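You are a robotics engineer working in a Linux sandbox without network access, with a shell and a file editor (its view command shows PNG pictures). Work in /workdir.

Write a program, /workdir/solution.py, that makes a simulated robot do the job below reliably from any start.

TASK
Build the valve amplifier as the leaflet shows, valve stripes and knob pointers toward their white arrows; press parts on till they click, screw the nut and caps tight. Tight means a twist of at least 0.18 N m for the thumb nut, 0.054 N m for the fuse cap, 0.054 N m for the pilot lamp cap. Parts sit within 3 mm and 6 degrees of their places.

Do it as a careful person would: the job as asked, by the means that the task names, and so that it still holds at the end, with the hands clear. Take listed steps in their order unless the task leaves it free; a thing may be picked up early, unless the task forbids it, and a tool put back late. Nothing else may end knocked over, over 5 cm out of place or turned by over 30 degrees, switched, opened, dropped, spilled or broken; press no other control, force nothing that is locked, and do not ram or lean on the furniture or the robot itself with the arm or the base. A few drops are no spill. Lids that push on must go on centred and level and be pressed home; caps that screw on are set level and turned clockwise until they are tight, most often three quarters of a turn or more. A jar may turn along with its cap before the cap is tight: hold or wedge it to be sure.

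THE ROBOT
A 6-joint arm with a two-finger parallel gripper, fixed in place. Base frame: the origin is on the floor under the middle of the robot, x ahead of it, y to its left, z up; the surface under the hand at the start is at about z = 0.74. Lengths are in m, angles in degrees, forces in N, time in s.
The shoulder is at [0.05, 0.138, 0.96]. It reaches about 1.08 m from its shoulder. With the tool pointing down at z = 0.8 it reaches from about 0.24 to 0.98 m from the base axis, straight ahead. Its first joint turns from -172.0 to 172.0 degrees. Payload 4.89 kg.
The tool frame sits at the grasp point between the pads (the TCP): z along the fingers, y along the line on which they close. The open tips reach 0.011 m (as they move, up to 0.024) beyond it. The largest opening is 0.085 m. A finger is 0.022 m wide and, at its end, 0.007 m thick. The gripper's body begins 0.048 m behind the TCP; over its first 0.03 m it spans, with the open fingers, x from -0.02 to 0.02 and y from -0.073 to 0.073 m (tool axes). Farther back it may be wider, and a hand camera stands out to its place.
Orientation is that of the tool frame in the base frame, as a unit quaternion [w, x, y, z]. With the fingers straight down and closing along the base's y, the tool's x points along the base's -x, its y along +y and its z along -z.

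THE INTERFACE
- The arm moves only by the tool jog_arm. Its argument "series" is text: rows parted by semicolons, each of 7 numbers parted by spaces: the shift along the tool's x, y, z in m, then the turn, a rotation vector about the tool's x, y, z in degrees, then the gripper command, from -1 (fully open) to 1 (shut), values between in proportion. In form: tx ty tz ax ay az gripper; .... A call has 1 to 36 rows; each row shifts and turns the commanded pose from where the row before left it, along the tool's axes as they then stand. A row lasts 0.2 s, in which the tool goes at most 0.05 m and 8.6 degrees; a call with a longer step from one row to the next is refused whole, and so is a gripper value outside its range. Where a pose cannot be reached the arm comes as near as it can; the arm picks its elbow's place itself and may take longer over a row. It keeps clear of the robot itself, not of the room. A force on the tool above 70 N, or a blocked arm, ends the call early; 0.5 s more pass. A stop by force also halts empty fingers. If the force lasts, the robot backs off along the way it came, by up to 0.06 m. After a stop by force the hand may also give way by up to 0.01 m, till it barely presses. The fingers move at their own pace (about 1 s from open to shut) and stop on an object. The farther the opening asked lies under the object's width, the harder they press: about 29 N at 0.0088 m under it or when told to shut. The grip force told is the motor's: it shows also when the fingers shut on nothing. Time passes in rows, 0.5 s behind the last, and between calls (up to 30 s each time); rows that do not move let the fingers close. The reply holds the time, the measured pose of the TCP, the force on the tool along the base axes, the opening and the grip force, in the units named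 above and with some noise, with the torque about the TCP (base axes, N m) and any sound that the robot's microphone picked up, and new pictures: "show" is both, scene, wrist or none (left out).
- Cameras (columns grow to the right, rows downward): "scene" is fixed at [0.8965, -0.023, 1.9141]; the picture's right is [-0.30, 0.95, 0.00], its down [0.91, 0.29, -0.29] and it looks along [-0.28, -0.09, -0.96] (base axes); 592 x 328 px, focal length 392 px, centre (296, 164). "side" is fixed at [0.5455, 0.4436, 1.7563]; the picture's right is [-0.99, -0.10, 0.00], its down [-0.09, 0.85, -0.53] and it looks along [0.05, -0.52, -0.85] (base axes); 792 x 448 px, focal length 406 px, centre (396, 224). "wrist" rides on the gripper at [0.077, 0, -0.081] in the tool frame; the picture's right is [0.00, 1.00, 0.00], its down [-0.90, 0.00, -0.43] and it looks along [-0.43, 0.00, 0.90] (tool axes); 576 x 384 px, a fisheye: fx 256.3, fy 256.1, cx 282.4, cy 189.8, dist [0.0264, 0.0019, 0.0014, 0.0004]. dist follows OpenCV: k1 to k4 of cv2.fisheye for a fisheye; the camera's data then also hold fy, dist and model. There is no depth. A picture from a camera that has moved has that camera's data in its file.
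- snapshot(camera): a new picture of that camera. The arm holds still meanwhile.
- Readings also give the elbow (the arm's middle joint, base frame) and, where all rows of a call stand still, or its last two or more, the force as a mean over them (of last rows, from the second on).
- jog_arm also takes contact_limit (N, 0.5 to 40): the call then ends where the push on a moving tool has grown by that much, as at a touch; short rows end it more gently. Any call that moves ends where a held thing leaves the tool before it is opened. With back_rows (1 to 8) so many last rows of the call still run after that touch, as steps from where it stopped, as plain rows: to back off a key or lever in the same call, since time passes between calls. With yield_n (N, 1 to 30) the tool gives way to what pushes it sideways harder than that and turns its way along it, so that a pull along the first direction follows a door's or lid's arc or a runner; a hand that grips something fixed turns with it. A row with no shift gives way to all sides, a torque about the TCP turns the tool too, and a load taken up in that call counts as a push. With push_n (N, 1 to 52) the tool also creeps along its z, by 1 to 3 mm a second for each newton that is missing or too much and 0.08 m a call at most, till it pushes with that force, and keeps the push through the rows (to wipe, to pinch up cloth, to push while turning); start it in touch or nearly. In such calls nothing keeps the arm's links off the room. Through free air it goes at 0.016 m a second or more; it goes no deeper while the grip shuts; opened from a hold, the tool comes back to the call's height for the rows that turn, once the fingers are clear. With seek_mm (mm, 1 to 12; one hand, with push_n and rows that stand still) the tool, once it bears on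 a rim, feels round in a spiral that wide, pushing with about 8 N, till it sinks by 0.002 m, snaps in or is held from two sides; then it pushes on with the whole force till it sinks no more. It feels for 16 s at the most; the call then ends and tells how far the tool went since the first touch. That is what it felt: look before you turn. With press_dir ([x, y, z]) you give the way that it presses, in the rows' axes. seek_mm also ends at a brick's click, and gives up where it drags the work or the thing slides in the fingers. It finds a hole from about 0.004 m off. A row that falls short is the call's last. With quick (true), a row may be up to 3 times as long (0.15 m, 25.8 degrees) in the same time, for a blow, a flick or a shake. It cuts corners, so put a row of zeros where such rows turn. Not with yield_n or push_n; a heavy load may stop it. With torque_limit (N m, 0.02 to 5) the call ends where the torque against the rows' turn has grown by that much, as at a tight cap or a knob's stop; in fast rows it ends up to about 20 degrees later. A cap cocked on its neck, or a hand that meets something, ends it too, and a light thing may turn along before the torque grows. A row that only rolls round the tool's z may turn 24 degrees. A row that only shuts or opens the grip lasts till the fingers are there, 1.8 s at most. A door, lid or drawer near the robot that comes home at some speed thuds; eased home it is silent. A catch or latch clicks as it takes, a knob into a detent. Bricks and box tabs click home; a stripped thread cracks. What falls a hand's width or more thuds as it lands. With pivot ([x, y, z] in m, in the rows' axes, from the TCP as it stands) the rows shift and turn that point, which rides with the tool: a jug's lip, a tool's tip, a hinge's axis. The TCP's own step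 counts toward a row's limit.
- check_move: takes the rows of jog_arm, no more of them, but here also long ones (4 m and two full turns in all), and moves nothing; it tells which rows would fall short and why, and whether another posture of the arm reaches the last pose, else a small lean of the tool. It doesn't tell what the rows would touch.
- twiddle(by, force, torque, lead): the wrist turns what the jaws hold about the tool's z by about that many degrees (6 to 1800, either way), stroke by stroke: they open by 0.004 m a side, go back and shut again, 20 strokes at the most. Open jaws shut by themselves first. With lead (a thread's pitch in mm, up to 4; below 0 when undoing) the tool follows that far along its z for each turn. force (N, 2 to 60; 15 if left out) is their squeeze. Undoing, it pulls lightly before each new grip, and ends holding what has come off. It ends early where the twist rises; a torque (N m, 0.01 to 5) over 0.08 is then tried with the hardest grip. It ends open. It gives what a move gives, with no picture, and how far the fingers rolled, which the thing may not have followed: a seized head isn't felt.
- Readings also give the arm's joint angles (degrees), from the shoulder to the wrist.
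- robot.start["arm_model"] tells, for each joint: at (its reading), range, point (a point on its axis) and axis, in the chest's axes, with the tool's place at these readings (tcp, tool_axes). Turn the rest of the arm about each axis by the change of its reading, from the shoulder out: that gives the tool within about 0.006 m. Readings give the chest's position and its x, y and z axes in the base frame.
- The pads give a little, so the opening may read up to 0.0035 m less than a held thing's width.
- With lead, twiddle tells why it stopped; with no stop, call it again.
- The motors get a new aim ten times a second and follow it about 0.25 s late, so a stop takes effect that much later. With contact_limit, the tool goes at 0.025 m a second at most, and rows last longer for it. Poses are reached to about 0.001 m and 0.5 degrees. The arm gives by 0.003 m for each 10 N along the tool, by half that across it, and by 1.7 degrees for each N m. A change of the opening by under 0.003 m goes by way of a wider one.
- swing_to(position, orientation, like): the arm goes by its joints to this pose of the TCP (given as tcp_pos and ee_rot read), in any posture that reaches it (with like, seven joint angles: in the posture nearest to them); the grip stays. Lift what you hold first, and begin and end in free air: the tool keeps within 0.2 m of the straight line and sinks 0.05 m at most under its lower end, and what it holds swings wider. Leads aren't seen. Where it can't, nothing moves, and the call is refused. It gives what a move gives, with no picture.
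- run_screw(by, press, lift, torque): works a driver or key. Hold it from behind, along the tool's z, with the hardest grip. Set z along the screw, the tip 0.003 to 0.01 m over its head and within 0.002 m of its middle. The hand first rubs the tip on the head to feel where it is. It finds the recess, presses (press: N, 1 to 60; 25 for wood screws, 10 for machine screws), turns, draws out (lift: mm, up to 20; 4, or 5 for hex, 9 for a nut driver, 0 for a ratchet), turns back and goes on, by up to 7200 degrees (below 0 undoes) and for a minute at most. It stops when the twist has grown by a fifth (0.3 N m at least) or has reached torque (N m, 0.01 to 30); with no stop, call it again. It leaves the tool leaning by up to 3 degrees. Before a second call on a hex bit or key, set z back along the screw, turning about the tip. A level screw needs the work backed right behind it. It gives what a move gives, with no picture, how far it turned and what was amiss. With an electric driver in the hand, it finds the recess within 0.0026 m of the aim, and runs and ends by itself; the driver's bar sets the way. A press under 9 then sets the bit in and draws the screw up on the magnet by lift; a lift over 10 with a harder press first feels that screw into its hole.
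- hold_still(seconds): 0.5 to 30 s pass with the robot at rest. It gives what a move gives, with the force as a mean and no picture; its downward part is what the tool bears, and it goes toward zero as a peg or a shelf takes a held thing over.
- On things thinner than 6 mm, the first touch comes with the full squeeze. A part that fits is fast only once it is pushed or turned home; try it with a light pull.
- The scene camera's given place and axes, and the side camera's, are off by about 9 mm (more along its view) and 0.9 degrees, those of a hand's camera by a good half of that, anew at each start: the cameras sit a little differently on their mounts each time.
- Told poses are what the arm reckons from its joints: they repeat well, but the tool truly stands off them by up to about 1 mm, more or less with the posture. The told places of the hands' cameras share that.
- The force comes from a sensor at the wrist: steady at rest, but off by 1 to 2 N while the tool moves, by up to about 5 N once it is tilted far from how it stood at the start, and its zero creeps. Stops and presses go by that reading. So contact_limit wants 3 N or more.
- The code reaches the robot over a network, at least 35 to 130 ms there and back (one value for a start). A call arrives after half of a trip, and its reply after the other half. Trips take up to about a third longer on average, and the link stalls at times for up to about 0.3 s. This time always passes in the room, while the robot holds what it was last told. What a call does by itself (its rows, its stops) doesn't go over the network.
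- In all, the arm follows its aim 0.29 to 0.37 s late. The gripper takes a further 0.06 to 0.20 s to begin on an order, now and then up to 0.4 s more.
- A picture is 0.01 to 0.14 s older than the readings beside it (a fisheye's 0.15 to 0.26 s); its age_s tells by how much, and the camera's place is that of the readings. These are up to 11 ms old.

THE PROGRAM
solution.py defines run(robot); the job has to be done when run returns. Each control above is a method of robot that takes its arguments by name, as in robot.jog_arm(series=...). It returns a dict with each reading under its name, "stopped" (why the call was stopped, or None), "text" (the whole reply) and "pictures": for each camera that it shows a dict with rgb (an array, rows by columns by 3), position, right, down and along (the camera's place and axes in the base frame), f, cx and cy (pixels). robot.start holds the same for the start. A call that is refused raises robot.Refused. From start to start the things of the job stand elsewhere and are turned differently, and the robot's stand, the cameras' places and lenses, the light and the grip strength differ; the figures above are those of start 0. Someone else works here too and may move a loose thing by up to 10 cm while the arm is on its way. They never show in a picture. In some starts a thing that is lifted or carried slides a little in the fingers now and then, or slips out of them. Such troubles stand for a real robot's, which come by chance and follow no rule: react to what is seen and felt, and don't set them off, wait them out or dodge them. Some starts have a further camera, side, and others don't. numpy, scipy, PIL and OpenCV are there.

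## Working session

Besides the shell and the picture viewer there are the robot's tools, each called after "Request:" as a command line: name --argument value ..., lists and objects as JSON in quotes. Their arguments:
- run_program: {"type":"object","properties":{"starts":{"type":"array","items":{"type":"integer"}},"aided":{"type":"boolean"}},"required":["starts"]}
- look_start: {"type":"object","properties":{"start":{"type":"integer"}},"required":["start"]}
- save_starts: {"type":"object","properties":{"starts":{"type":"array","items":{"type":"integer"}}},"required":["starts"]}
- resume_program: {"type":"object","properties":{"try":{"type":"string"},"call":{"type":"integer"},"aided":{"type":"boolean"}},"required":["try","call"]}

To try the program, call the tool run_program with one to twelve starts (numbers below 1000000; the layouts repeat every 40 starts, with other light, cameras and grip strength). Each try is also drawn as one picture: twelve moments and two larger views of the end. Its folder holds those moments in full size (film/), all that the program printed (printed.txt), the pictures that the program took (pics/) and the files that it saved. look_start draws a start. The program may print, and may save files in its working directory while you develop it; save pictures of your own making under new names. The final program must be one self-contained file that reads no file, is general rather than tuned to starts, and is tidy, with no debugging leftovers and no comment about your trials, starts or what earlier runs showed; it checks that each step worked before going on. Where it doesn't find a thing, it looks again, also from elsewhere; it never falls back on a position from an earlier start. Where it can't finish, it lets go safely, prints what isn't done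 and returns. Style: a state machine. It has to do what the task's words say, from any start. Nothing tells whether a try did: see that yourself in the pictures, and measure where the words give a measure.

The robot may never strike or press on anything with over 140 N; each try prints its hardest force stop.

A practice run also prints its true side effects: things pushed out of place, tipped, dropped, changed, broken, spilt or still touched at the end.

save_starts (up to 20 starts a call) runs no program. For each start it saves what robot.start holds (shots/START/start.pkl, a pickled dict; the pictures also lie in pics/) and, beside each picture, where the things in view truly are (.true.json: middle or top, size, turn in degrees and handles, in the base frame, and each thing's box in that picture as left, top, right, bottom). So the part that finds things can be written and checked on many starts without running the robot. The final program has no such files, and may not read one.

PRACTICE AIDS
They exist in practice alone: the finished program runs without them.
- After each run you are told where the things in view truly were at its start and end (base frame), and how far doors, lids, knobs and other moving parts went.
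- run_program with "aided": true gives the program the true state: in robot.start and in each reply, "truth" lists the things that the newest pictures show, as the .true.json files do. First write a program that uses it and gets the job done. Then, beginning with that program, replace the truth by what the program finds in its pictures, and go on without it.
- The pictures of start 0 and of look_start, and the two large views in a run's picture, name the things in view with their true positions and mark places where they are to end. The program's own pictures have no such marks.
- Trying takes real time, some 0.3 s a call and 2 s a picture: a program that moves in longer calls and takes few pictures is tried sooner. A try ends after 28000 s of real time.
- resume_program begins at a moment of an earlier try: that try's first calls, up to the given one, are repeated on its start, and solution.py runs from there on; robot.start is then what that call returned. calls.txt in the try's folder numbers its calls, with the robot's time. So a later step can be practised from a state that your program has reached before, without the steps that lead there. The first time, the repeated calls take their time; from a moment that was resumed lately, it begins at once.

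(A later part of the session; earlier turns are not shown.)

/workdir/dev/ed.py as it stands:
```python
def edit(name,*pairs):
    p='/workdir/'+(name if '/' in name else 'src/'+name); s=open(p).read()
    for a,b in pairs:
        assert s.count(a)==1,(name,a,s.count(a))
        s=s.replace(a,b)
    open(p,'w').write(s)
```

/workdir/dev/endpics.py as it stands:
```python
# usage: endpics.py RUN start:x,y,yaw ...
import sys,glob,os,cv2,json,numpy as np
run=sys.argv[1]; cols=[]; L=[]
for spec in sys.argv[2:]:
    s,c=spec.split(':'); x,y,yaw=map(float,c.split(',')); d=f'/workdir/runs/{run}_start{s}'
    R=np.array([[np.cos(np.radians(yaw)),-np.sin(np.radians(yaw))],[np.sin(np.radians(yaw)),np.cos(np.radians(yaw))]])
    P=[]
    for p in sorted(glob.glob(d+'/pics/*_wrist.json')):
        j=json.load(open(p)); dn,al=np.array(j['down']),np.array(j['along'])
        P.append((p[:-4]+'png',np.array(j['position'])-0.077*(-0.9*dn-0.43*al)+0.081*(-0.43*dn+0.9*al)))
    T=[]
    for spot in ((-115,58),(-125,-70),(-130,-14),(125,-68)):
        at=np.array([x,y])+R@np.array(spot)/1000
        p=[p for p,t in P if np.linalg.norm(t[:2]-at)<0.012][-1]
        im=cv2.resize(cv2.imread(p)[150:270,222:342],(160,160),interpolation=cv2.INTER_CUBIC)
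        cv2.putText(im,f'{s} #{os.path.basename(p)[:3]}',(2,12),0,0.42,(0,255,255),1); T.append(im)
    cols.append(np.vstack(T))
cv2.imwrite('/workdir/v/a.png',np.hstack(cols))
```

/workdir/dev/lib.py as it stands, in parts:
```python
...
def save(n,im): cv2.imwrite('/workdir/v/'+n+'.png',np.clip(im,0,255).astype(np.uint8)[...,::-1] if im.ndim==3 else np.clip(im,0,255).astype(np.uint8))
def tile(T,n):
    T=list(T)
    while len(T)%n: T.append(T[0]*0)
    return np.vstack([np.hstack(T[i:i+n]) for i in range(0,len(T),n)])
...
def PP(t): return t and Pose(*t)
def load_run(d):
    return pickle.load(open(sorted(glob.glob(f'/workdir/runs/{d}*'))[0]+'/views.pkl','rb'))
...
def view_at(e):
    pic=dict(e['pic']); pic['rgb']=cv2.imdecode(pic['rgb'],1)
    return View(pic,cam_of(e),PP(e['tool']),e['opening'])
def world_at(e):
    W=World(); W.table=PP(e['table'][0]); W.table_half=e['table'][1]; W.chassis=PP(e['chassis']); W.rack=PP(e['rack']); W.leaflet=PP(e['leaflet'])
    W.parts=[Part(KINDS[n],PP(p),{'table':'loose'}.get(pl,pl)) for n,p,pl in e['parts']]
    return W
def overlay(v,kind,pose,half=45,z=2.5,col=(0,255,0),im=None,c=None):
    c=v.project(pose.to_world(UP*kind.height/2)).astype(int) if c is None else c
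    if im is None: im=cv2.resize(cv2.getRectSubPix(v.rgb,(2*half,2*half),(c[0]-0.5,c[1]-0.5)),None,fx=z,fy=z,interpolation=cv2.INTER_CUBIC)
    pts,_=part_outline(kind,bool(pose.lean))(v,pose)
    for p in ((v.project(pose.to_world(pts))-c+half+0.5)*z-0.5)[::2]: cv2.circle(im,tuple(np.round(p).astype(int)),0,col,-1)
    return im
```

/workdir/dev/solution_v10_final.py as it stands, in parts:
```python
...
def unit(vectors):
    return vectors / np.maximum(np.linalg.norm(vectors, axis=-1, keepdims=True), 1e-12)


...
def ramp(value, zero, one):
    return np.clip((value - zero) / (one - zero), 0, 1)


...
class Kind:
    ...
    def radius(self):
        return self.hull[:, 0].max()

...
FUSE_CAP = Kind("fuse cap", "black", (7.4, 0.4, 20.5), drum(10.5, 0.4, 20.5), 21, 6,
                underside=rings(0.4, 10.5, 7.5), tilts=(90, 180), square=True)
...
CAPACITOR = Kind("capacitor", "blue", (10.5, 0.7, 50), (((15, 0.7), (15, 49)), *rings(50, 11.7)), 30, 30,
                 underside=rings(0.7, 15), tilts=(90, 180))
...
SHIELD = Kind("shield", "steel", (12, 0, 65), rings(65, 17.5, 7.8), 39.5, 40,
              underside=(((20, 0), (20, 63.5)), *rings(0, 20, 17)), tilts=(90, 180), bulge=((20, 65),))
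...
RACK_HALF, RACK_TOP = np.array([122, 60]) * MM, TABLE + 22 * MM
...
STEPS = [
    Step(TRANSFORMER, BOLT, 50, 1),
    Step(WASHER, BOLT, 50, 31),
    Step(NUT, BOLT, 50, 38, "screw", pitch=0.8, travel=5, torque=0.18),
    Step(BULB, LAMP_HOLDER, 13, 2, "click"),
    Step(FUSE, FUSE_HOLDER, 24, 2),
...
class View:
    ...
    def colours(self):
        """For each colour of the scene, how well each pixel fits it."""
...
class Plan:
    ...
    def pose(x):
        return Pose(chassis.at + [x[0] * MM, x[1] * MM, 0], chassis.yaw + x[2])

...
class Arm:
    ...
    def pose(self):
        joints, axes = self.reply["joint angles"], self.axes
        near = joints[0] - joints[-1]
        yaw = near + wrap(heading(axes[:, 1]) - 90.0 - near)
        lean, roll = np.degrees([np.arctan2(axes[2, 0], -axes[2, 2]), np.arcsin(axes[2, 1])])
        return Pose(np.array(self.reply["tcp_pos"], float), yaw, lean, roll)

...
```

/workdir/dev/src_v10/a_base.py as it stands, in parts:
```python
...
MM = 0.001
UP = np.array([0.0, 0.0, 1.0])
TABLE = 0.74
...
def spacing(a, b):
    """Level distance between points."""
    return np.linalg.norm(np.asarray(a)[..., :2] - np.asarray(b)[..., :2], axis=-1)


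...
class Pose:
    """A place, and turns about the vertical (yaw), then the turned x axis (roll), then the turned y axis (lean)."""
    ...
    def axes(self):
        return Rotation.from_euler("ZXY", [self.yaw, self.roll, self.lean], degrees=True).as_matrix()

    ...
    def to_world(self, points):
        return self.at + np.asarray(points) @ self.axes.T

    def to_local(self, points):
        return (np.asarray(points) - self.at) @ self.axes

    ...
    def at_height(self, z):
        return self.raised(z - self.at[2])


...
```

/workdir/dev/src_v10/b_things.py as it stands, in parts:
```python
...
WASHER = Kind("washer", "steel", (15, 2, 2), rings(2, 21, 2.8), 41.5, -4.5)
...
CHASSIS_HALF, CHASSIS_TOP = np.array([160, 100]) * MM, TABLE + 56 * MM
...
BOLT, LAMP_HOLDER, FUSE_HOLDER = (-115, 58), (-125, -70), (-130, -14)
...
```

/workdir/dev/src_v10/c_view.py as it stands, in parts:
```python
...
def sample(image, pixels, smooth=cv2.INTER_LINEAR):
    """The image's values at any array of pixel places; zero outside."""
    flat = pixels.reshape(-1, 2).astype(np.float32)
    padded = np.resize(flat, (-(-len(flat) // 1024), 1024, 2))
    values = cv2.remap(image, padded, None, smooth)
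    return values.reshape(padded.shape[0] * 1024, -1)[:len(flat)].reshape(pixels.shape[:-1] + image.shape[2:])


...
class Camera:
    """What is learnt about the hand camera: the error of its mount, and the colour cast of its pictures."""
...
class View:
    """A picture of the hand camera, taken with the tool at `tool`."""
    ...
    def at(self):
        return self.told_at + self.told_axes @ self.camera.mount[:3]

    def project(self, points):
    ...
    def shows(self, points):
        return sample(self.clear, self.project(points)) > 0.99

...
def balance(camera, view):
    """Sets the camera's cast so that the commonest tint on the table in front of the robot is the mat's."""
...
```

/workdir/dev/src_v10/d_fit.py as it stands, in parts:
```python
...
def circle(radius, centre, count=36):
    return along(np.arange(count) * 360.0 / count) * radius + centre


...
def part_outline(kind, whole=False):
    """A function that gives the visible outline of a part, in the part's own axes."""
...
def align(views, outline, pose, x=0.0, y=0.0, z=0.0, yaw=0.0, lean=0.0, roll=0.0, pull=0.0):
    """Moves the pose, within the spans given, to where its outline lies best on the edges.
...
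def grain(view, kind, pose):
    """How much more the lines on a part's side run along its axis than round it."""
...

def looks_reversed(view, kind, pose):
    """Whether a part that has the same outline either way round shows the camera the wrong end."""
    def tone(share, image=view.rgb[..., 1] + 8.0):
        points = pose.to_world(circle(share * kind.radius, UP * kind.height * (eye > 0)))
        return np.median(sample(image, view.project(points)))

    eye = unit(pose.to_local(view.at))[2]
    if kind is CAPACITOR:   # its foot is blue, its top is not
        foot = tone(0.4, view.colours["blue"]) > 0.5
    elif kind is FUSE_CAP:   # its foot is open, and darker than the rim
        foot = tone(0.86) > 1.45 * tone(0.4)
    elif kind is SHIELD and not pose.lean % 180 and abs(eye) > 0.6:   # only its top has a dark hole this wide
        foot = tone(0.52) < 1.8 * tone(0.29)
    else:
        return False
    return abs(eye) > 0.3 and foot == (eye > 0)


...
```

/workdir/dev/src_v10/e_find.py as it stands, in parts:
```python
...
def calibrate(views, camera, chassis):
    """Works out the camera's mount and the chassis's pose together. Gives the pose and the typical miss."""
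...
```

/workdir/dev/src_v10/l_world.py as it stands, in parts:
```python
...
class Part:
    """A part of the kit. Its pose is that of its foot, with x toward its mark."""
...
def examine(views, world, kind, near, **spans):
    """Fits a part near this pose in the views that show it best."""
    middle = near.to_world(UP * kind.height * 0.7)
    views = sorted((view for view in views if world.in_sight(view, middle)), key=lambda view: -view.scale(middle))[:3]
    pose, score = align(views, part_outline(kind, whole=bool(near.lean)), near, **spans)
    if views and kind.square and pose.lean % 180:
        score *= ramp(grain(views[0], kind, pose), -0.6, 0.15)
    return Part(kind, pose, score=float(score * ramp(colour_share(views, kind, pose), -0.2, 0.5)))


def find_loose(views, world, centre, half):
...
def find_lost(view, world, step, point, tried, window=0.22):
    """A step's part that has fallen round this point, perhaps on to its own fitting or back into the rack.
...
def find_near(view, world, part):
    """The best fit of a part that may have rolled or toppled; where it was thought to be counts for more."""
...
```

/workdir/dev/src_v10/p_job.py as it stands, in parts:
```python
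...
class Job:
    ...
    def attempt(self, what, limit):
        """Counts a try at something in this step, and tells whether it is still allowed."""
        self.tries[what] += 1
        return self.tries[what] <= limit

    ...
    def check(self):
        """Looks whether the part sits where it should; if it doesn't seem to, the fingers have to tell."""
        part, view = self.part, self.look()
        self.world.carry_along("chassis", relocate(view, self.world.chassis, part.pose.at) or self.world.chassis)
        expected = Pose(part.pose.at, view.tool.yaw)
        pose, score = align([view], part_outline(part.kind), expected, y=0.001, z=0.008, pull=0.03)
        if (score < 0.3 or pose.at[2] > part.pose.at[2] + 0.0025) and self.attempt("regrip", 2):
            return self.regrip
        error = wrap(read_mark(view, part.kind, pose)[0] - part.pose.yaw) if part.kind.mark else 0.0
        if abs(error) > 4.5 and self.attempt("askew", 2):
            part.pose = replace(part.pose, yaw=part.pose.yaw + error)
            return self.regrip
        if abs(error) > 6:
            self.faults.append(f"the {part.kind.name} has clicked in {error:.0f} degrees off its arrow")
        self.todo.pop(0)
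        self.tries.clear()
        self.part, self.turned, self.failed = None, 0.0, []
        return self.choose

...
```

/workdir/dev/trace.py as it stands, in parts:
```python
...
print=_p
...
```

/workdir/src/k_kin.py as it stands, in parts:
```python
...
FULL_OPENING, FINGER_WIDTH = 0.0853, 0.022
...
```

View /workdir/v/a.png

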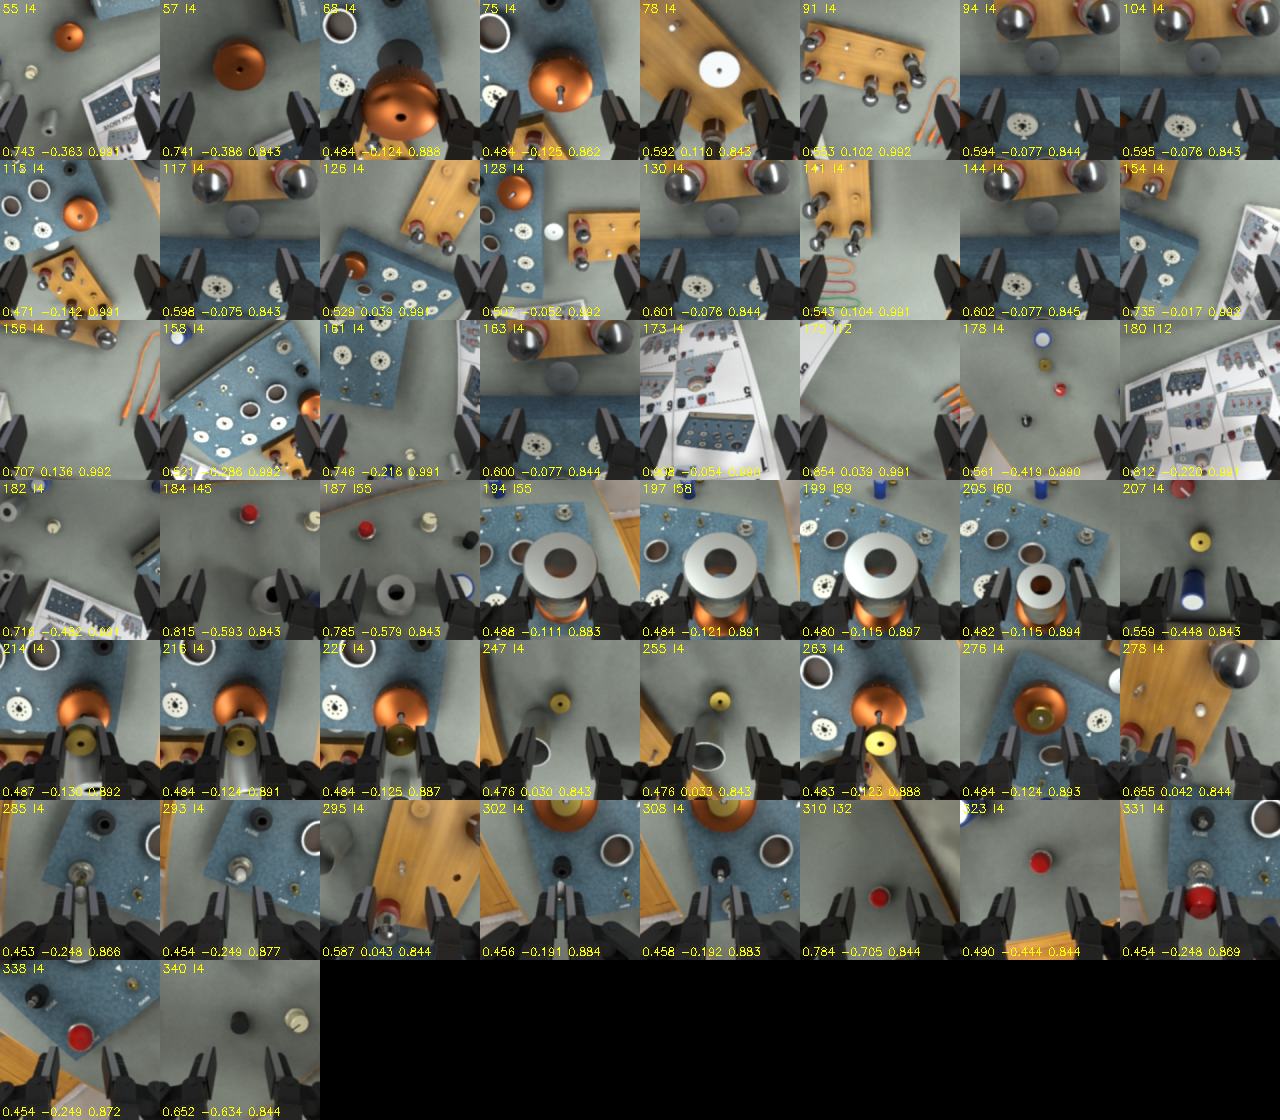

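```bash
cd /workdir && cat > dev/w144.py <<'EOF'
exec(open('/workdir/dev/lib.py').read())
import json,re
S=[]
for f in glob.glob('/workdir/runs/0[45]*/trace.txt'):
    on=False
    for l in open(f):
        if l[:1].isdigit(): on=' washer check' in l
        elif on and 'check d' in l: S.append((float(l.split(' s')[-1]),f[14:26]))
print('washer check scores',len(S),sorted(S)[:8])
def ring(v,p,r): return np.median(sample(v.rgb[...,1]+8.0,v.project(p.to_world(circle(r*MM,UP*0.002)))))
R=[]
for f in sorted(glob.glob('/workdir/runs/05[17]*/views.pkl')):
    for e in pickle.load(open(f,'rb')):
        if e['part'] and e['part'][0]=='washer' and e['state']=='approach':
            v=view_at(e); p,s=align([v],part_outline(WASHER),Pose(PP(e['part'][1]).at),x=0.008,y=0.008)
            if s>0.55: R.append(round(float(ring(v,p,6)/ring(v,p,14)),2))
print('true washers',len(R),sorted(R)[:10],max(R))
def load(run,n,cam,op=0.058):
    j=json.load(open(f'/workdir/runs/{run}/pics/{n:03d}_wrist.json')); j['rgb']=cv2.imread(f'/workdir/runs/{run}/pics/{n:03d}_wrist.png')[...,::-1].copy()
    e=load_run('056_start126')[3] if not hasattr(load,'e') else load.e; load.e=e
    v0=view_at(e); rel_at=v0.tool.to_local(v0.told_at); rel_ax=v0.tool.axes.T@v0.told_axes
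    A=Rotation.from_matrix(np.array([j[k] for k in('right','down','along')]).T).as_matrix()@rel_ax.T
    yaw,roll,lean=Rotation.from_matrix(A).as_euler('ZXY',degrees=True)
    return View(j,cam,Pose(np.array(j['position'])-A@rel_at,yaw,lean,roll),op)
cam=Camera(); ns=sorted(int(p[-14:-11]) for p in glob.glob('/workdir/runs/059_start144/pics/*_wrist.json'))
V=[load('059_start144',n,cam,FULL_OPENING) for n in ns[1:15]]; balance(cam,V[0])
ch,miss=calibrate([v for v in V if spacing(v.at,[.589,-.2])<0.6],cam,Pose(np.array([.589,-.2,CHASSIS_TOP]),-9.)); cam.doubt=3; print(ch,miss)
T=[]
for n,op in ((182,FULL_OPENING),(184,.058),(187,.058)):
    v=load('059_start144',n,cam,op)
    for sh in ([.785,-.592,.805],[.909,-.529,.805]):
        top=np.array(sh); at=v.at+(top-v.at)*(TABLE+.002-v.at[2])/(top-v.at)[2]
        if not v.shows(at[None])[0]: continue
        p,s=align([v],part_outline(WASHER),Pose(at).at_height(TABLE),x=0.008,y=0.008); print(n,np.round(p.at,3),round(s,2),'ratio',round(ring(v,p,6)/ring(v,p,14),2)); T.append(overlay(v,WASHER,p))
for n in (94,128):
    v=load('059_start144',n,cam); p,s=align([v],part_outline(WASHER),Pose(np.array([.6,-.078,TABLE])),x=0.008,y=0.008); print('true',n,round(s,2),round(ring(v,p,6)/ring(v,p,14),2)); T.append(overlay(v,WASHER,p))
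v=load('059_start144',205,cam,.049); p,s=align([v],part_outline(WASHER),Pose(ch.to_world(np.array([*BOLT,31])*MM),v.tool.yaw),y=0.001,z=0.008,pull=0.03); print('check',round(s,2),p.at); T.append(overlay(v,WASHER,p))
save('a',tile(T,4))
EOF
timeout 120 python3 dev/w144.py
```

```text
washer check scores 61 [(0.75, '046_start93/'), (0.76, '041_start89/'), (0.77, '041_start85/'), (0.77, '044_start44/'), (0.77, '057_start19/'), (0.78, '040_start77/'), (0.78, '040_start78/'), (0.78, '041_start88/')]
true washers 36 [0.89, 0.92, 0.92, 0.95, 0.99, 1.0, 1.0, 1.0, 1.0, 1.0] 1.17
Pose(at=array([ 0.58853997, -0.19954423,  0.79604854]), yaw=np.float64(-9.019394230640692), lean=0.0, roll=0.0) 0.09459628422959554
182 [ 0.814 -0.605  0.74 ] 0.74 ratio 0.28
182 [ 0.967 -0.529  0.74 ] 0.66 ratio 0.37
184 [ 0.779 -0.596  0.74 ] 0.36 ratio 0.25
187 [ 0.783 -0.597  0.74 ] 0.36 ratio 0.89
true 94 0.57 0.99
true 128 0.95 1.01
check 0.34 [ 0.48415829 -0.12419755  0.82715878]
```

View /workdir/v/a.png

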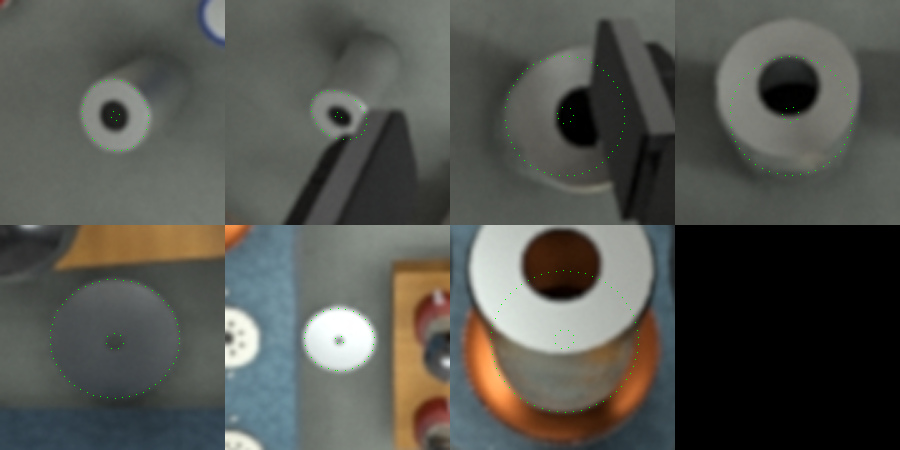

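```bash
cd /workdir && python3 - <<'EOF'
exec(open('/workdir/dev/ed.py').read())
edit('d_fit.py',
('''def looks_reversed(view, kind, pose):
    """Whether a part that has the same outline either way round shows the camera the wrong end."""
    def tone(share, image=view.rgb[..., 1] + 8.0):
        points = pose.to_world(circle(share * kind.radius, UP * kind.height * (eye > 0)))
        return np.median(sample(image, view.project(points)))

    eye = unit(pose.to_local(view.at))[2]
    if kind is CAPACITOR:   # its foot is blue, its top is not
        foot = tone(0.4, view.colours["blue"]) > 0.5
    elif kind is FUSE_CAP:   # its foot is open, and darker than the rim
        foot = tone(0.86) > 1.45 * tone(0.4)
    elif kind is SHIELD and not pose.lean % 180 and abs(eye) > 0.6:   # only its top has a dark hole this wide
        foot = tone(0.52) < 1.8 * tone(0.29)
''','''def tone(view, kind, pose, share, image):
    """An image's typical value on the end of a part that faces the camera, at this share of its radius."""
    end = UP * kind.height * (pose.to_local(view.at)[2] > 0)
    return np.median(sample(image, view.project(pose.to_world(circle(share * kind.radius, end)))))


def hollowness(view, kind, pose, inner, outer):
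    """How many times brighter that end is at the outer share of its radius than at the inner one."""
    light = view.rgb[..., 1] + 8.0
    return tone(view, kind, pose, outer, light) / max(tone(view, kind, pose, inner, light), 1.0)


def looks_reversed(view, kind, pose):
    """Whether a part that has the same outline either way round shows the camera the wrong end."""
    eye = unit(pose.to_local(view.at))[2]
    if kind is CAPACITOR:   # its foot is blue, its top is not
        foot = tone(view, kind, pose, 0.4, view.colours["blue"]) > 0.5
    elif kind is FUSE_CAP:   # its foot is open, and darker than the rim
        foot = hollowness(view, kind, pose, 0.4, 0.86) > 1.45
    elif kind is SHIELD and not pose.lean % 180 and abs(eye) > 0.6:   # only its top has a dark hole this wide
        foot = hollowness(view, kind, pose, 0.29, 0.52) < 1.8
'''))
edit('l_world.py',
('''        score *= ramp(grain(views[0], kind, pose), -0.6, 0.15)
''','''        score *= ramp(grain(views[0], kind, pose), -0.6, 0.15)
    if views and kind is WASHER:   # a shield's top looks much the same, but for its wide, dark hole
        score *= ramp(hollowness(views[0], kind, pose, 0.28, 0.67), 1.9, 1.4)
'''))
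edit('p_job.py',
('''        if (score < 0.3 or pose.at[2] > part.pose.at[2] + 0.0025) and self.attempt("regrip", 2):
            return self.regrip
''','''        unseen = score < (0.55 if part.kind is WASHER else 0.3)
        if (unseen or pose.at[2] > part.pose.at[2] + 0.0025) and self.attempt("regrip", 2):
            return self.regrip
        if unseen and part.kind is WASHER:   # the fingers can't vouch for it, as a shield feels just as wide
            return self.finish
'''))
EOF
cat >> dev/w144.py <<'EOF'
print('--- with the new test')
W=world_at(load_run('056_start126')[20]); W.chassis=ch; W.rack=Pose(np.array([.6245,.075,RACK_TOP]),-94.); W.leaflet=None; W.parts=[]; W.clutter=lambda p:np.zeros(p.shape[:-1]); W.table=Pose(np.array([.7,-.2,TABLE])); W.table_half=np.array([.45,.7])
for n,pt in ((182,[.8,-.55,TABLE]),(128,[.6,-.08,TABLE]),(115,[.55,-.1,TABLE])):
    f=find_lost(load('059_start144',n,cam,FULL_OPENING),W,STEPS[1],np.array(pt),[]); print(n,f and (np.round(f.pose.at,3),round(f.score,2)))
v=load('059_start144',94,cam); f=find_near(v,W,Part(WASHER,Pose(np.array([.597,-.077,TABLE])),fallen=True)); print(94,f and (np.round(f.pose.at,3),round(f.score,2)))
import importlib.util
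sp=importlib.util.spec_from_file_location('old','/workdir/dev/solution_v10_final.py'); O=importlib.util.module_from_spec(sp); sys.modules['old']=O; sp.loader.exec_module(O)
same=n=0
for e in load_run('056_start126'):
    if e['part'] and e['part'][0] in('capacitor','fuse cap','shield') and e['state']=='approach':
        v=view_at(e); k=KINDS[e['part'][0]]; ko={s.kind.name:s.kind for s in O.STEPS}[k.name]; p=PP(e['part'][1])
        for q in (p,Pose(p.at+UP*k.height,0,180.)):
            n+=1; same+=bool(looks_reversed(v,k,q))==bool(O.looks_reversed(v,ko,q))
print('looks_reversed unchanged',same,n)
EOF
timeout 150 python3 dev/w144.py | sed -n '/---/,$p'; cp -r src dev/src_v11; ./build.sh final; awk 'length>120' solution.py | wc -l; python3 -c "import solution"; cp solution.py dev/solution_v11_final.py
```

```text
--- with the new test
182 None
128 (array([ 0.601, -0.078,  0.74 ]), 0.95)
115 (array([0.708, 0.024, 0.74 ]), 0.36)
94 (array([ 0.595, -0.077,  0.74 ]), 0.57)
looks_reversed unchanged 10 10
0
```

Request:
run_program --starts '[147,149,150,151,152,153,154,155]'

```text
start 147: the program ran to its end; ended at 1129 s after 384 calls; force stops 0; side effects: none; picture: runs/060_start147/film.png
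truly, at the start (base frame, m): amplifier chassis middle [0.712, -0.061, 0.793], turned -175.0 degrees; ring transformer middle [0.793, -0.241, 0.755], turned 16.0 degrees; clamping washer middle [0.586, 0.289, 0.773], turned -79.0 degrees; fuse middle [0.598, 0.226, 0.768], turned -79.0 degrees; rectifier valve middle [0.574, 0.352, 0.802], turned -59.0 degrees; power valve middle [0.653, 0.302, 0.794], turned -94.0 degrees; power valve middle [0.64, 0.365, 0.794], turned -49.0 degrees; small valve middle [0.678, 0.177, 0.783], turned -104.0 degrees; small valve middle [0.611, 0.164, 0.783], turned -69.0 degrees; valve shield middle [0.716, -0.53, 0.772], turned -62.0 degrees; valve shield middle [0.71, -0.242, 0.772], turned -23.0 degrees; can capacitor middle [0.834, -0.405, 0.765], turned 51.0 degrees; can capacitor middle [0.479, -0.238, 0.765], turned 88.0 degrees; red knob middle [0.873, -0.227, 0.75], turned 113.0 degrees; cream knob middle [0.534, -0.374, 0.75], turned 180.0 degrees; cream knob middle [0.867, -0.292, 0.75], turned 30.0 degrees
truly, at the end (base frame, m): amplifier chassis middle [0.711, -0.06, 0.793], turned -175.0 degrees; ring transformer middle [0.832, -0.107, 0.812], turned 16.0 degrees; clamping washer middle [0.831, -0.108, 0.828], turned -76.0 degrees; fuse middle [0.839, -0.034, 0.814], turned -94.0 degrees; rectifier valve middle [0.752, -0.123, 0.84], turned -176.0 degrees; power valve middle [0.678, -0.13, 0.832], turned -175.0 degrees; power valve middle [0.603, -0.137, 0.832], turned -175.0 degrees; small valve middle [0.588, -0.07, 0.821], turned -174.0 degrees; small valve middle [0.655, -0.063, 0.821], turned -175.0 degrees; valve shield middle [0.588, -0.07, 0.829], turned -64.0 degrees; valve shield middle [0.655, -0.063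, 0.829], turned -23.0 degrees; can capacitor middle [0.719, -0.058, 0.821], turned 36.0 degrees; can capacitor middle [0.779, -0.05, 0.821], turned 103.0 degrees; red knob middle [0.76, 0.012, 0.81], turned -173.0 degrees; cream knob middle [0.7, 0.007, 0.81], turned -175.0 degrees; cream knob middle [0.64, 0.001, 0.81], turned -175.0 degrees

start 149: the program ran to its end; ended at 1173 s after 410 calls; force stops 0; side effects: none; picture: runs/060_start149/film.png
truly, at the start (base frame, m): amplifier chassis middle [0.716, -0.243, 0.793], turned -82.0 degrees; ring transformer middle [0.82, -0.492, 0.755], turned 104.0 degrees; clamping washer middle [0.59, 0.141, 0.773], turned -92.0 degrees; rectifier valve middle [0.592, 0.205, 0.802], turned -72.0 degrees; power valve middle [0.658, 0.139, 0.794], turned -107.0 degrees; power valve middle [0.66, 0.203, 0.794], turned -62.0 degrees; small valve middle [0.654, 0.011, 0.783], turned -117.0 degrees; small valve middle [0.586, 0.013, 0.783], turned -82.0 degrees; valve shield middle [0.542, -0.566, 0.772], turned 54.0 degrees; valve shield middle [0.624, -0.551, 0.772], turned -70.0 degrees; can capacitor middle [0.924, -0.549, 0.765], turned 167.0 degrees; can capacitor middle [0.493, -0.427, 0.765], turned 179.0 degrees; red knob middle [0.71, -0.519, 0.75], turned -77.0 degrees; cream knob middle [0.745, -0.684, 0.75], turned 162.0 degrees; cream knob middle [0.643, -0.722, 0.75], turned -114.0 degrees; black knob middle [0.708, -0.576, 0.75], turned -116.0 degrees
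truly, at the end (base frame, m): amplifier chassis middle [0.715, -0.243, 0.793], turned -82.0 degrees; ring transformer middle [0.757, -0.121, 0.812], turned 14.0 degrees; clamping washer middle [0.757, -0.121, 0.828], turned -49.0 degrees; rectifier valve middle [0.776, -0.2, 0.84], turned -83.0 degrees; power valve middle [0.786, -0.274, 0.832], turned -82.0 degrees; power valve middle [0.796, -0.348, 0.832], turned -82.0 degrees; small valve middle [0.73, -0.366, 0.821], turned -82.0 degrees; small valve middle [0.721, -0.299, 0.821], turned -82.0 degrees; valve shield middle [0.721, -0.299, 0.829], turned 84.0 degrees; valve shield middle [0.73, -0.366, 0.829], turned -70.0 degrees; can capacitor middle [0.712, -0.236, 0.821], turned 167.0 degrees; can capacitor middle [0.702, -0.176, 0.821], turned 179.0 degrees; red knob middle [0.64, -0.198, 0.81], turned -82.0 degrees; cream knob middle [0.657, -0.317, 0.81], turned -81.0 degrees; cream knob middle [0.649, -0.258, 0.81], turned -82.0 degrees; black knob middle [0.665, -0.376, 0.81], turned -82.0 degrees

start 150: the program ran to its end; ended at 1187 s after 428 calls; force stops 0; side effects: none; picture: runs/060_start150/film.png
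truly, at the start (base frame, m): amplifier chassis middle [0.613, -0.135, 0.793], turned -90.0 degrees; ring transformer middle [0.647, -0.348, 0.755], turned -84.0 degrees; clamping washer middle [0.496, 0.189, 0.773], turned -60.0 degrees; fuse middle [0.528, 0.134, 0.768], turned -60.0 degrees; rectifier valve middle [0.463, 0.244, 0.802], turned -40.0 degrees; power valve middle [0.554, 0.223, 0.794], turned -75.0 degrees; power valve middle [0.522, 0.278, 0.794], turned -30.0 degrees; small valve middle [0.619, 0.113, 0.783], turned -85.0 degrees; small valve middle [0.561, 0.078, 0.783], turned -50.0 degrees; valve shield middle [0.492, -0.485, 0.772], turned 164.0 degrees; valve shield middle [0.807, -0.604, 0.772], turned 177.0 degrees; can capacitor middle [0.822, -0.478, 0.765], turned 163.0 degrees; can capacitor middle [0.739, -0.346, 0.765], turned -143.0 degrees; red knob middle [0.482, -0.38, 0.75], turned -167.0 degrees; cream knob middle [0.564, -0.399, 0.75], turned -126.0 degrees; cream knob middle [0.572, -0.454, 0.75], turned -114.0 degrees
truly, at the end (base frame, m): amplifier chassis middle [0.612, -0.135, 0.793], turned -90.0 degrees; ring transformer middle [0.67, -0.02, 0.812], turned -159.0 degrees; clamping washer middle [0.67, -0.02, 0.828], turned -62.0 degrees; rectifier valve middle [0.678, -0.1, 0.84], turned -89.0 degrees; power valve middle [0.678, -0.25, 0.832], turned -89.0 degrees; power valve middle [0.678, -0.175, 0.832], turned -90.0 degrees; small valve middle [0.61, -0.259, 0.821], turned -88.0 degrees; small valve middle [0.61, -0.191, 0.821], turned -90.0 degrees; valve shield middle [0.61, -0.191, 0.829], turned 164.0 degrees; valve shield middle [0.61, -0.259, 0.829], turned 131.0 degrees; can capacitor middle [0.61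, -0.127, 0.821], turned 163.0 degrees; can capacitor middle [0.608, -0.067, 0.821], turned -144.0 degrees; red knob middle [0.544, -0.08, 0.81], turned -89.0 degrees; cream knob middle [0.544, -0.14, 0.81], turned -90.0 degrees; cream knob middle [0.544, -0.2, 0.81], turned -90.0 degrees; black knob middle [0.544, -0.26, 0.81], turned -90.0 degrees
pick: the fingers did not close on the lamp cap

start 151: the program ran to its end; ended at 1125 s after 411 calls; force stops 0; side effects: none; picture: runs/060_start151/film.png
truly, at the start (base frame, m): amplifier chassis middle [0.562, -0.189, 0.793], turned 173.0 degrees; ring transformer middle [0.6, -0.507, 0.755], turned 165.0 degrees; clamping washer middle [0.468, 0.158, 0.773], turned -117.0 degrees; rectifier valve middle [0.496, 0.216, 0.802], turned -97.0 degrees; power valve middle [0.528, 0.128, 0.794], turned -132.0 degrees; power valve middle [0.557, 0.185, 0.794], turned -87.0 degrees; small valve middle [0.471, 0.014, 0.783], turned -142.0 degrees; small valve middle [0.41, 0.044, 0.783], turned -107.0 degrees; valve shield middle [0.766, -0.662, 0.772], turned -158.0 degrees; valve shield middle [0.628, -0.361, 0.772], turned -172.0 degrees; can capacitor middle [0.326, -0.434, 0.765], turned -150.0 degrees; can capacitor middle [0.784, -0.461, 0.765], turned 117.0 degrees; red knob middle [0.43, -0.349, 0.75], turned 147.0 degrees; cream knob middle [0.445, -0.486, 0.75], turned -94.0 degrees; cream knob middle [0.536, -0.358, 0.75], turned 37.0 degrees; black knob middle [0.418, -0.408, 0.75], turned -160.0 degrees
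truly, at the end (base frame, m): amplifier chassis middle [0.561, -0.188, 0.793], turned 173.0 degrees; ring transformer middle [0.669, -0.26, 0.812], turned 120.0 degrees; clamping washer middle [0.669, -0.26, 0.828], turned -180.0 degrees; rectifier valve middle [0.588, -0.258, 0.84], turned 172.0 degrees; power valve middle [0.514, -0.249, 0.832], turned 173.0 degrees; power valve middle [0.439, -0.24, 0.832], turned 173.0 degrees; small valve middle [0.439, -0.171, 0.821], turned 173.0 degrees; small valve middle [0.506, -0.18, 0.821], turned 172.0 degrees; valve shield middle [0.439, -0.171, 0.829], turned -173.0 degrees; valve shield middle [0.506, -0.18, 0.829], turned -173.0 degrees; can capacitor middle [0.629, -0.193, 0.821], turned -149.0 degrees; can capacitor middle [0.57, -0.187, 0.821], turned 102.0 degrees; red knob middle [0.624, -0.128, 0.81], turned 173.0 degrees; cream knob middle [0.505, -0.113, 0.81], turned 173.0 degrees; cream knob middle [0.565, -0.12, 0.81], turned 172.0 degrees; black knob middle [0.446, -0.105, 0.81], turned 172.0 degrees
pick: the fingers did not close on the cream knob

start 152: the program ran to its end; ended at 1024 s after 376 calls; force stops 0; side effects: none; picture: runs/060_start152/film.png
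truly, at the start (base frame, m): amplifier chassis middle [0.629, -0.071, 0.793], turned -88.0 degrees; ring transformer middle [0.382, -0.22, 0.755], turned 172.0 degrees; clamping washer middle [0.471, 0.268, 0.773], turned -70.0 degrees; fuse middle [0.493, 0.208, 0.768], turned -70.0 degrees; rectifier valve middle [0.45, 0.328, 0.802], turned -50.0 degrees; power valve middle [0.535, 0.291, 0.794], turned -85.0 degrees; power valve middle [0.514, 0.351, 0.794], turned -40.0 degrees; small valve middle [0.578, 0.17, 0.783], turned -95.0 degrees; small valve middle [0.514, 0.147, 0.783], turned -60.0 degrees; valve shield middle [0.547, -0.463, 0.772], turned -86.0 degrees; valve shield middle [0.769, -0.421, 0.772], turned 33.0 degrees; can capacitor middle [0.501, -0.531, 0.765], turned -66.0 degrees; can capacitor middle [0.597, -0.537, 0.765], turned -176.0 degrees; red knob middle [0.366, -0.423, 0.75], turned 59.0 degrees; cream knob middle [0.453, -0.022, 0.75], turned 132.0 degrees; cream knob middle [0.481, -0.132, 0.75], turned -23.0 degrees
truly, at the end (base frame, m): amplifier chassis middle [0.628, -0.072, 0.793], turned -87.0 degrees; ring transformer middle [0.681, 0.046, 0.812], turned 82.0 degrees; clamping washer middle [0.681, 0.046, 0.828], turned -56.0 degrees; fuse middle [0.608, 0.058, 0.814], turned -100.0 degrees; rectifier valve middle [0.692, -0.034, 0.84], turned -89.0 degrees; power valve middle [0.695, -0.109, 0.832], turned -87.0 degrees; power valve middle [0.699, -0.184, 0.832], turned -87.0 degrees; small valve middle [0.631, -0.196, 0.821], turned -86.0 degrees; small valve middle [0.628, -0.128, 0.821], turned -87.0 degrees; valve shield middle [0.628, -0.128, 0.829], turned -87.0 degrees; valve shield middle [0.631, -0.196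, 0.829], turned 63.0 degrees; can capacitor middle [0.621, -0.004, 0.821], turned -21.0 degrees; can capacitor middle [0.625, -0.064, 0.821], turned 169.0 degrees; red knob middle [0.557, -0.02, 0.81], turned -88.0 degrees; cream knob middle [0.56, -0.08, 0.81], turned -87.0 degrees; cream knob middle [0.563, -0.14, 0.81], turned -88.0 degrees

start 153: the program ran to its end; ended at 1120 s after 390 calls; force stops 0; side effects: none; picture: runs/060_start153/film.png
truly, at the start (base frame, m): amplifier chassis middle [0.534, -0.075, 0.793], turned 1.0 degrees; ring transformer middle [0.557, -0.311, 0.755], turned 75.0 degrees; clamping washer middle [0.551, 0.238, 0.773], turned -100.0 degrees; fuse middle [0.539, 0.175, 0.768], turned -100.0 degrees; rectifier valve middle [0.562, 0.301, 0.802], turned -80.0 degrees; power valve middle [0.618, 0.226, 0.794], turned -115.0 degrees; power valve middle [0.629, 0.289, 0.794], turned -70.0 degrees; small valve middle [0.595, 0.1, 0.783], turned -125.0 degrees; small valve middle [0.528, 0.112, 0.783], turned -90.0 degrees; valve shield middle [0.82, -0.629, 0.772], turned 100.0 degrees; valve shield middle [0.676, -0.511, 0.772], turned -163.0 degrees; can capacitor middle [0.538, -0.222, 0.765], turned 136.0 degrees; can capacitor middle [0.614, -0.499, 0.765], turned 101.0 degrees; red knob middle [0.428, -0.211, 0.75], turned -174.0 degrees; cream knob middle [0.717, -0.321, 0.75], turned -170.0 degrees; cream knob middle [0.582, -0.386, 0.75], turned 160.0 degrees
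truly, at the end (base frame, m): amplifier chassis middle [0.532, -0.074, 0.793], turned 1.0 degrees; ring transformer middle [0.416, -0.018, 0.812], turned 75.0 degrees; clamping washer middle [0.416, -0.019, 0.828], turned -133.0 degrees; rectifier valve middle [0.496, -0.009, 0.84], turned -1.0 degrees; power valve middle [0.571, -0.007, 0.832], turned 1.0 degrees; power valve middle [0.646, -0.005, 0.832], turned 2.0 degrees; small valve middle [0.656, -0.073, 0.821], turned 2.0 degrees; small valve middle [0.588, -0.075, 0.821], turned 2.0 degrees; valve shield middle [0.656, -0.073, 0.829], turned 100.0 degrees; valve shield middle [0.588, -0.075, 0.829], turned -163.0 degrees; can capacitor middle [0.464, -0.08, 0.821], turned 151.0 degrees; can capacitor middle [0.524, -0.076, 0.821], turned 101.0 degrees; red knob middle [0.479, -0.143, 0.81], turned 2.0 degrees; cream knob middle [0.599, -0.14, 0.81], turned 2.0 degrees; cream knob middle [0.539, -0.142, 0.81], turned 1.0 degrees; black knob middle [0.659, -0.139, 0.81], turned 1.0 degrees

start 154: the program ran to its end; ended at 1141 s after 421 calls; force stops 0; side effects: none; picture: runs/060_start154/film.png
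truly, at the start (base frame, m): amplifier chassis middle [0.708, -0.138, 0.793], turned -171.0 degrees; ring transformer middle [0.625, -0.36, 0.755], turned 121.0 degrees; clamping washer middle [0.602, 0.177, 0.773], turned -97.0 degrees; fuse middle [0.594, 0.114, 0.768], turned -97.0 degrees; rectifier valve middle [0.61, 0.241, 0.802], turned -77.0 degrees; power valve middle [0.669, 0.169, 0.794], turned -112.0 degrees; power valve middle [0.677, 0.232, 0.794], turned -67.0 degrees; small valve middle [0.654, 0.042, 0.783], turned -122.0 degrees; small valve middle [0.586, 0.05, 0.783], turned -87.0 degrees; valve shield middle [0.476, -0.328, 0.772], turned -166.0 degrees; valve shield middle [0.775, -0.368, 0.772], turned 66.0 degrees; can capacitor middle [0.884, -0.318, 0.765], turned -138.0 degrees; can capacitor middle [0.715, -0.53, 0.765], turned -24.0 degrees; red knob middle [0.607, -0.565, 0.75], turned -112.0 degrees; cream knob middle [0.928, -0.481, 0.75], turned -119.0 degrees; cream knob middle [0.744, -0.306, 0.75], turned -96.0 degrees
truly, at the end (base frame, m): amplifier chassis middle [0.707, -0.137, 0.793], turned -171.0 degrees; ring transformer middle [0.83, -0.176, 0.812], turned 76.0 degrees; clamping washer middle [0.829, -0.177, 0.828], turned -93.0 degrees; fuse middle [0.834, -0.103, 0.814], turned 14.0 degrees; rectifier valve middle [0.752, -0.197, 0.84], turned -172.0 degrees; power valve middle [0.678, -0.209, 0.832], turned -172.0 degrees; power valve middle [0.604, -0.22, 0.832], turned -171.0 degrees; small valve middle [0.585, -0.154, 0.821], turned -170.0 degrees; small valve middle [0.652, -0.144, 0.821], turned -171.0 degrees; valve shield middle [0.652, -0.144, 0.829], turned -167.0 degrees; valve shield middle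 [0.585, -0.154, 0.829], turned 97.0 degrees; can capacitor middle [0.715, -0.134, 0.821], turned -167.0 degrees; can capacitor middle [0.774, -0.123, 0.821], turned -25.0 degrees; red knob middle [0.751, -0.062, 0.81], turned -172.0 degrees; cream knob middle [0.633, -0.08, 0.81], turned -171.0 degrees; cream knob middle [0.692, -0.071, 0.81], turned -171.0 degrees

start 155: the program ran to its end; ended at 1225 s after 432 calls; force stops 0; side effects: none; picture: runs/060_start155/film.png
truly, at the start (base frame, m): amplifier chassis middle [0.713, -0.115, 0.793], turned -91.0 degrees; ring transformer middle [0.748, -0.353, 0.755], turned -93.0 degrees; clamping washer middle [0.564, 0.252, 0.773], turned -123.0 degrees; fuse middle [0.529, 0.199, 0.768], turned -123.0 degrees; rectifier valve middle [0.599, 0.306, 0.802], turned -103.0 degrees; power valve middle [0.621, 0.216, 0.794], turned -138.0 degrees; power valve middle [0.656, 0.269, 0.794], turned -93.0 degrees; small valve middle [0.552, 0.108, 0.783], turned -148.0 degrees; small valve middle [0.495, 0.145, 0.783], turned -113.0 degrees; valve shield middle [0.609, -0.501, 0.772], turned -102.0 degrees; valve shield middle [0.576, -0.395, 0.772], turned -150.0 degrees; can capacitor middle [0.428, -0.387, 0.765], turned -4.0 degrees; can capacitor middle [0.466, -0.558, 0.765], turned -56.0 degrees; red knob middle [0.564, -0.149, 0.75], turned 133.0 degrees; cream knob middle [0.528, -0.208, 0.75], turned 90.0 degrees; cream knob middle [0.64, -0.354, 0.75], turned -24.0 degrees
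truly, at the end (base frame, m): amplifier chassis middle [0.712, -0.115, 0.793], turned -91.0 degrees; ring transformer middle [0.771, -0.001, 0.812], turned -77.0 degrees; clamping washer middle [0.772, 0.0, 0.828], turned 129.0 degrees; fuse middle [0.699, 0.016, 0.814], turned -137.0 degrees; rectifier valve middle [0.778, -0.081, 0.84], turned -92.0 degrees; power valve middle [0.777, -0.156, 0.832], turned -90.0 degrees; power valve middle [0.776, -0.231, 0.832], turned -90.0 degrees; small valve middle [0.708, -0.239, 0.821], turned -89.0 degrees; small valve middle [0.709, -0.171, 0.821], turned -90.0 degrees; valve shield middle [0.708, -0.239, 0.829], turned -88.0 degrees; valve shield middle [0.709, -0.171, 0.829], turned -135.0 degrees; can capacitor middle [0.709, -0.047, 0.821], turned 131.0 degrees; can capacitor middle [0.71, -0.107, 0.821], turned -71.0 degrees; red knob middle [0.644, -0.059, 0.81], turned -92.0 degrees; cream knob middle [0.643, -0.119, 0.81], turned -90.0 degrees; cream knob middle [0.643, -0.179, 0.81], turned -92.0 degrees
pick: the fingers did not close on the thumb nut
```

```bash
cd /workdir && cmp solution.py dev/solution_v11_final.py && echo same && timeout 120 python3 dev/endpics.py 060 147:0.711,-0.06,-175 149:0.715,-0.243,-82 150:0.612,-0.135,-90 151:0.561,-0.188,173 152:0.628,-0.072,-87 153:0.532,-0.074,1 154:0.707,-0.137,-171 155:0.712,-0.115,-91; cp v/a.png v/end060.png; timeout 120 python3 dev/endpics.py 059 145:0.664,-0.087,-91 146:0.731,-0.055,-90; cp v/a.png v/end059.png; ls -la v/end0*.png
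```

```text
same
-rw-r--r-- 1 agent agent  295076 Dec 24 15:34 v/end059.png
-rw-r--r-- 1 agent agent 1224221 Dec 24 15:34 v/end060.png
```

View /workdir/v/end060.png

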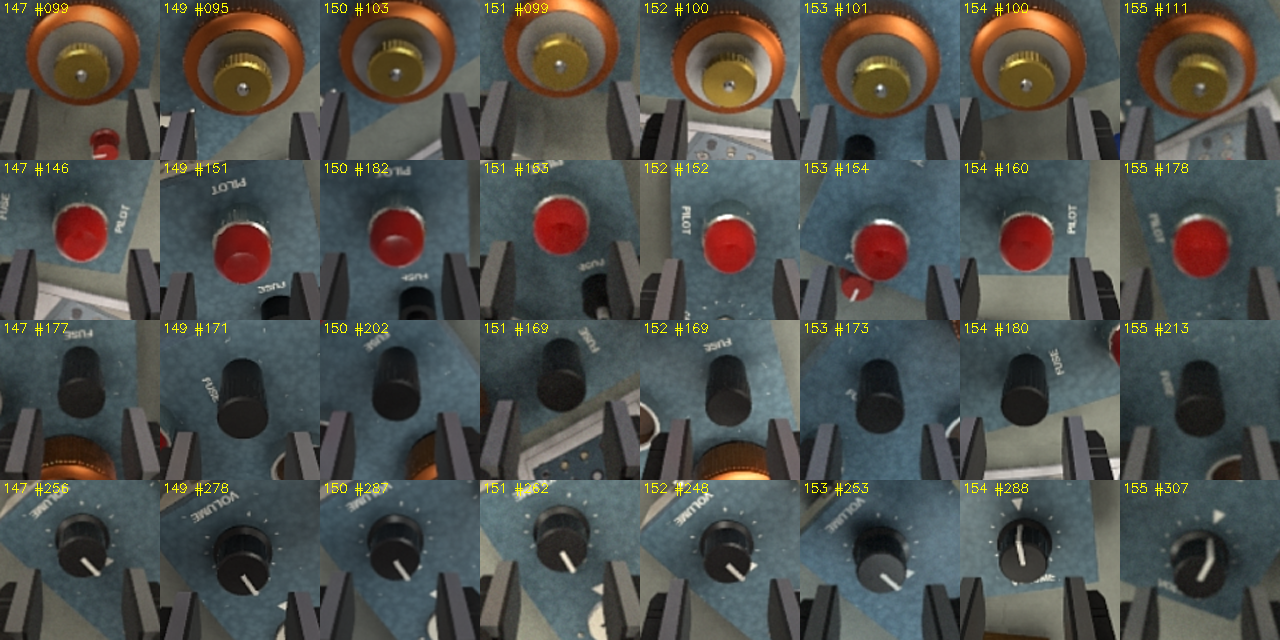

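View /workdir/v/end059.png

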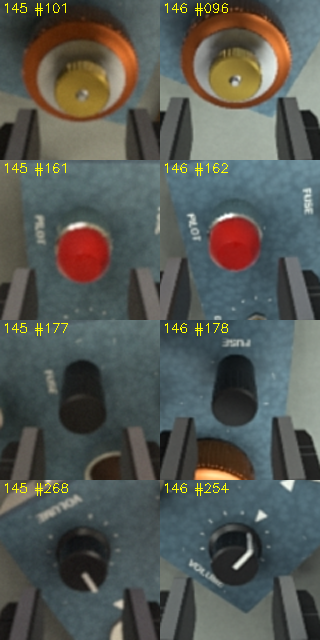

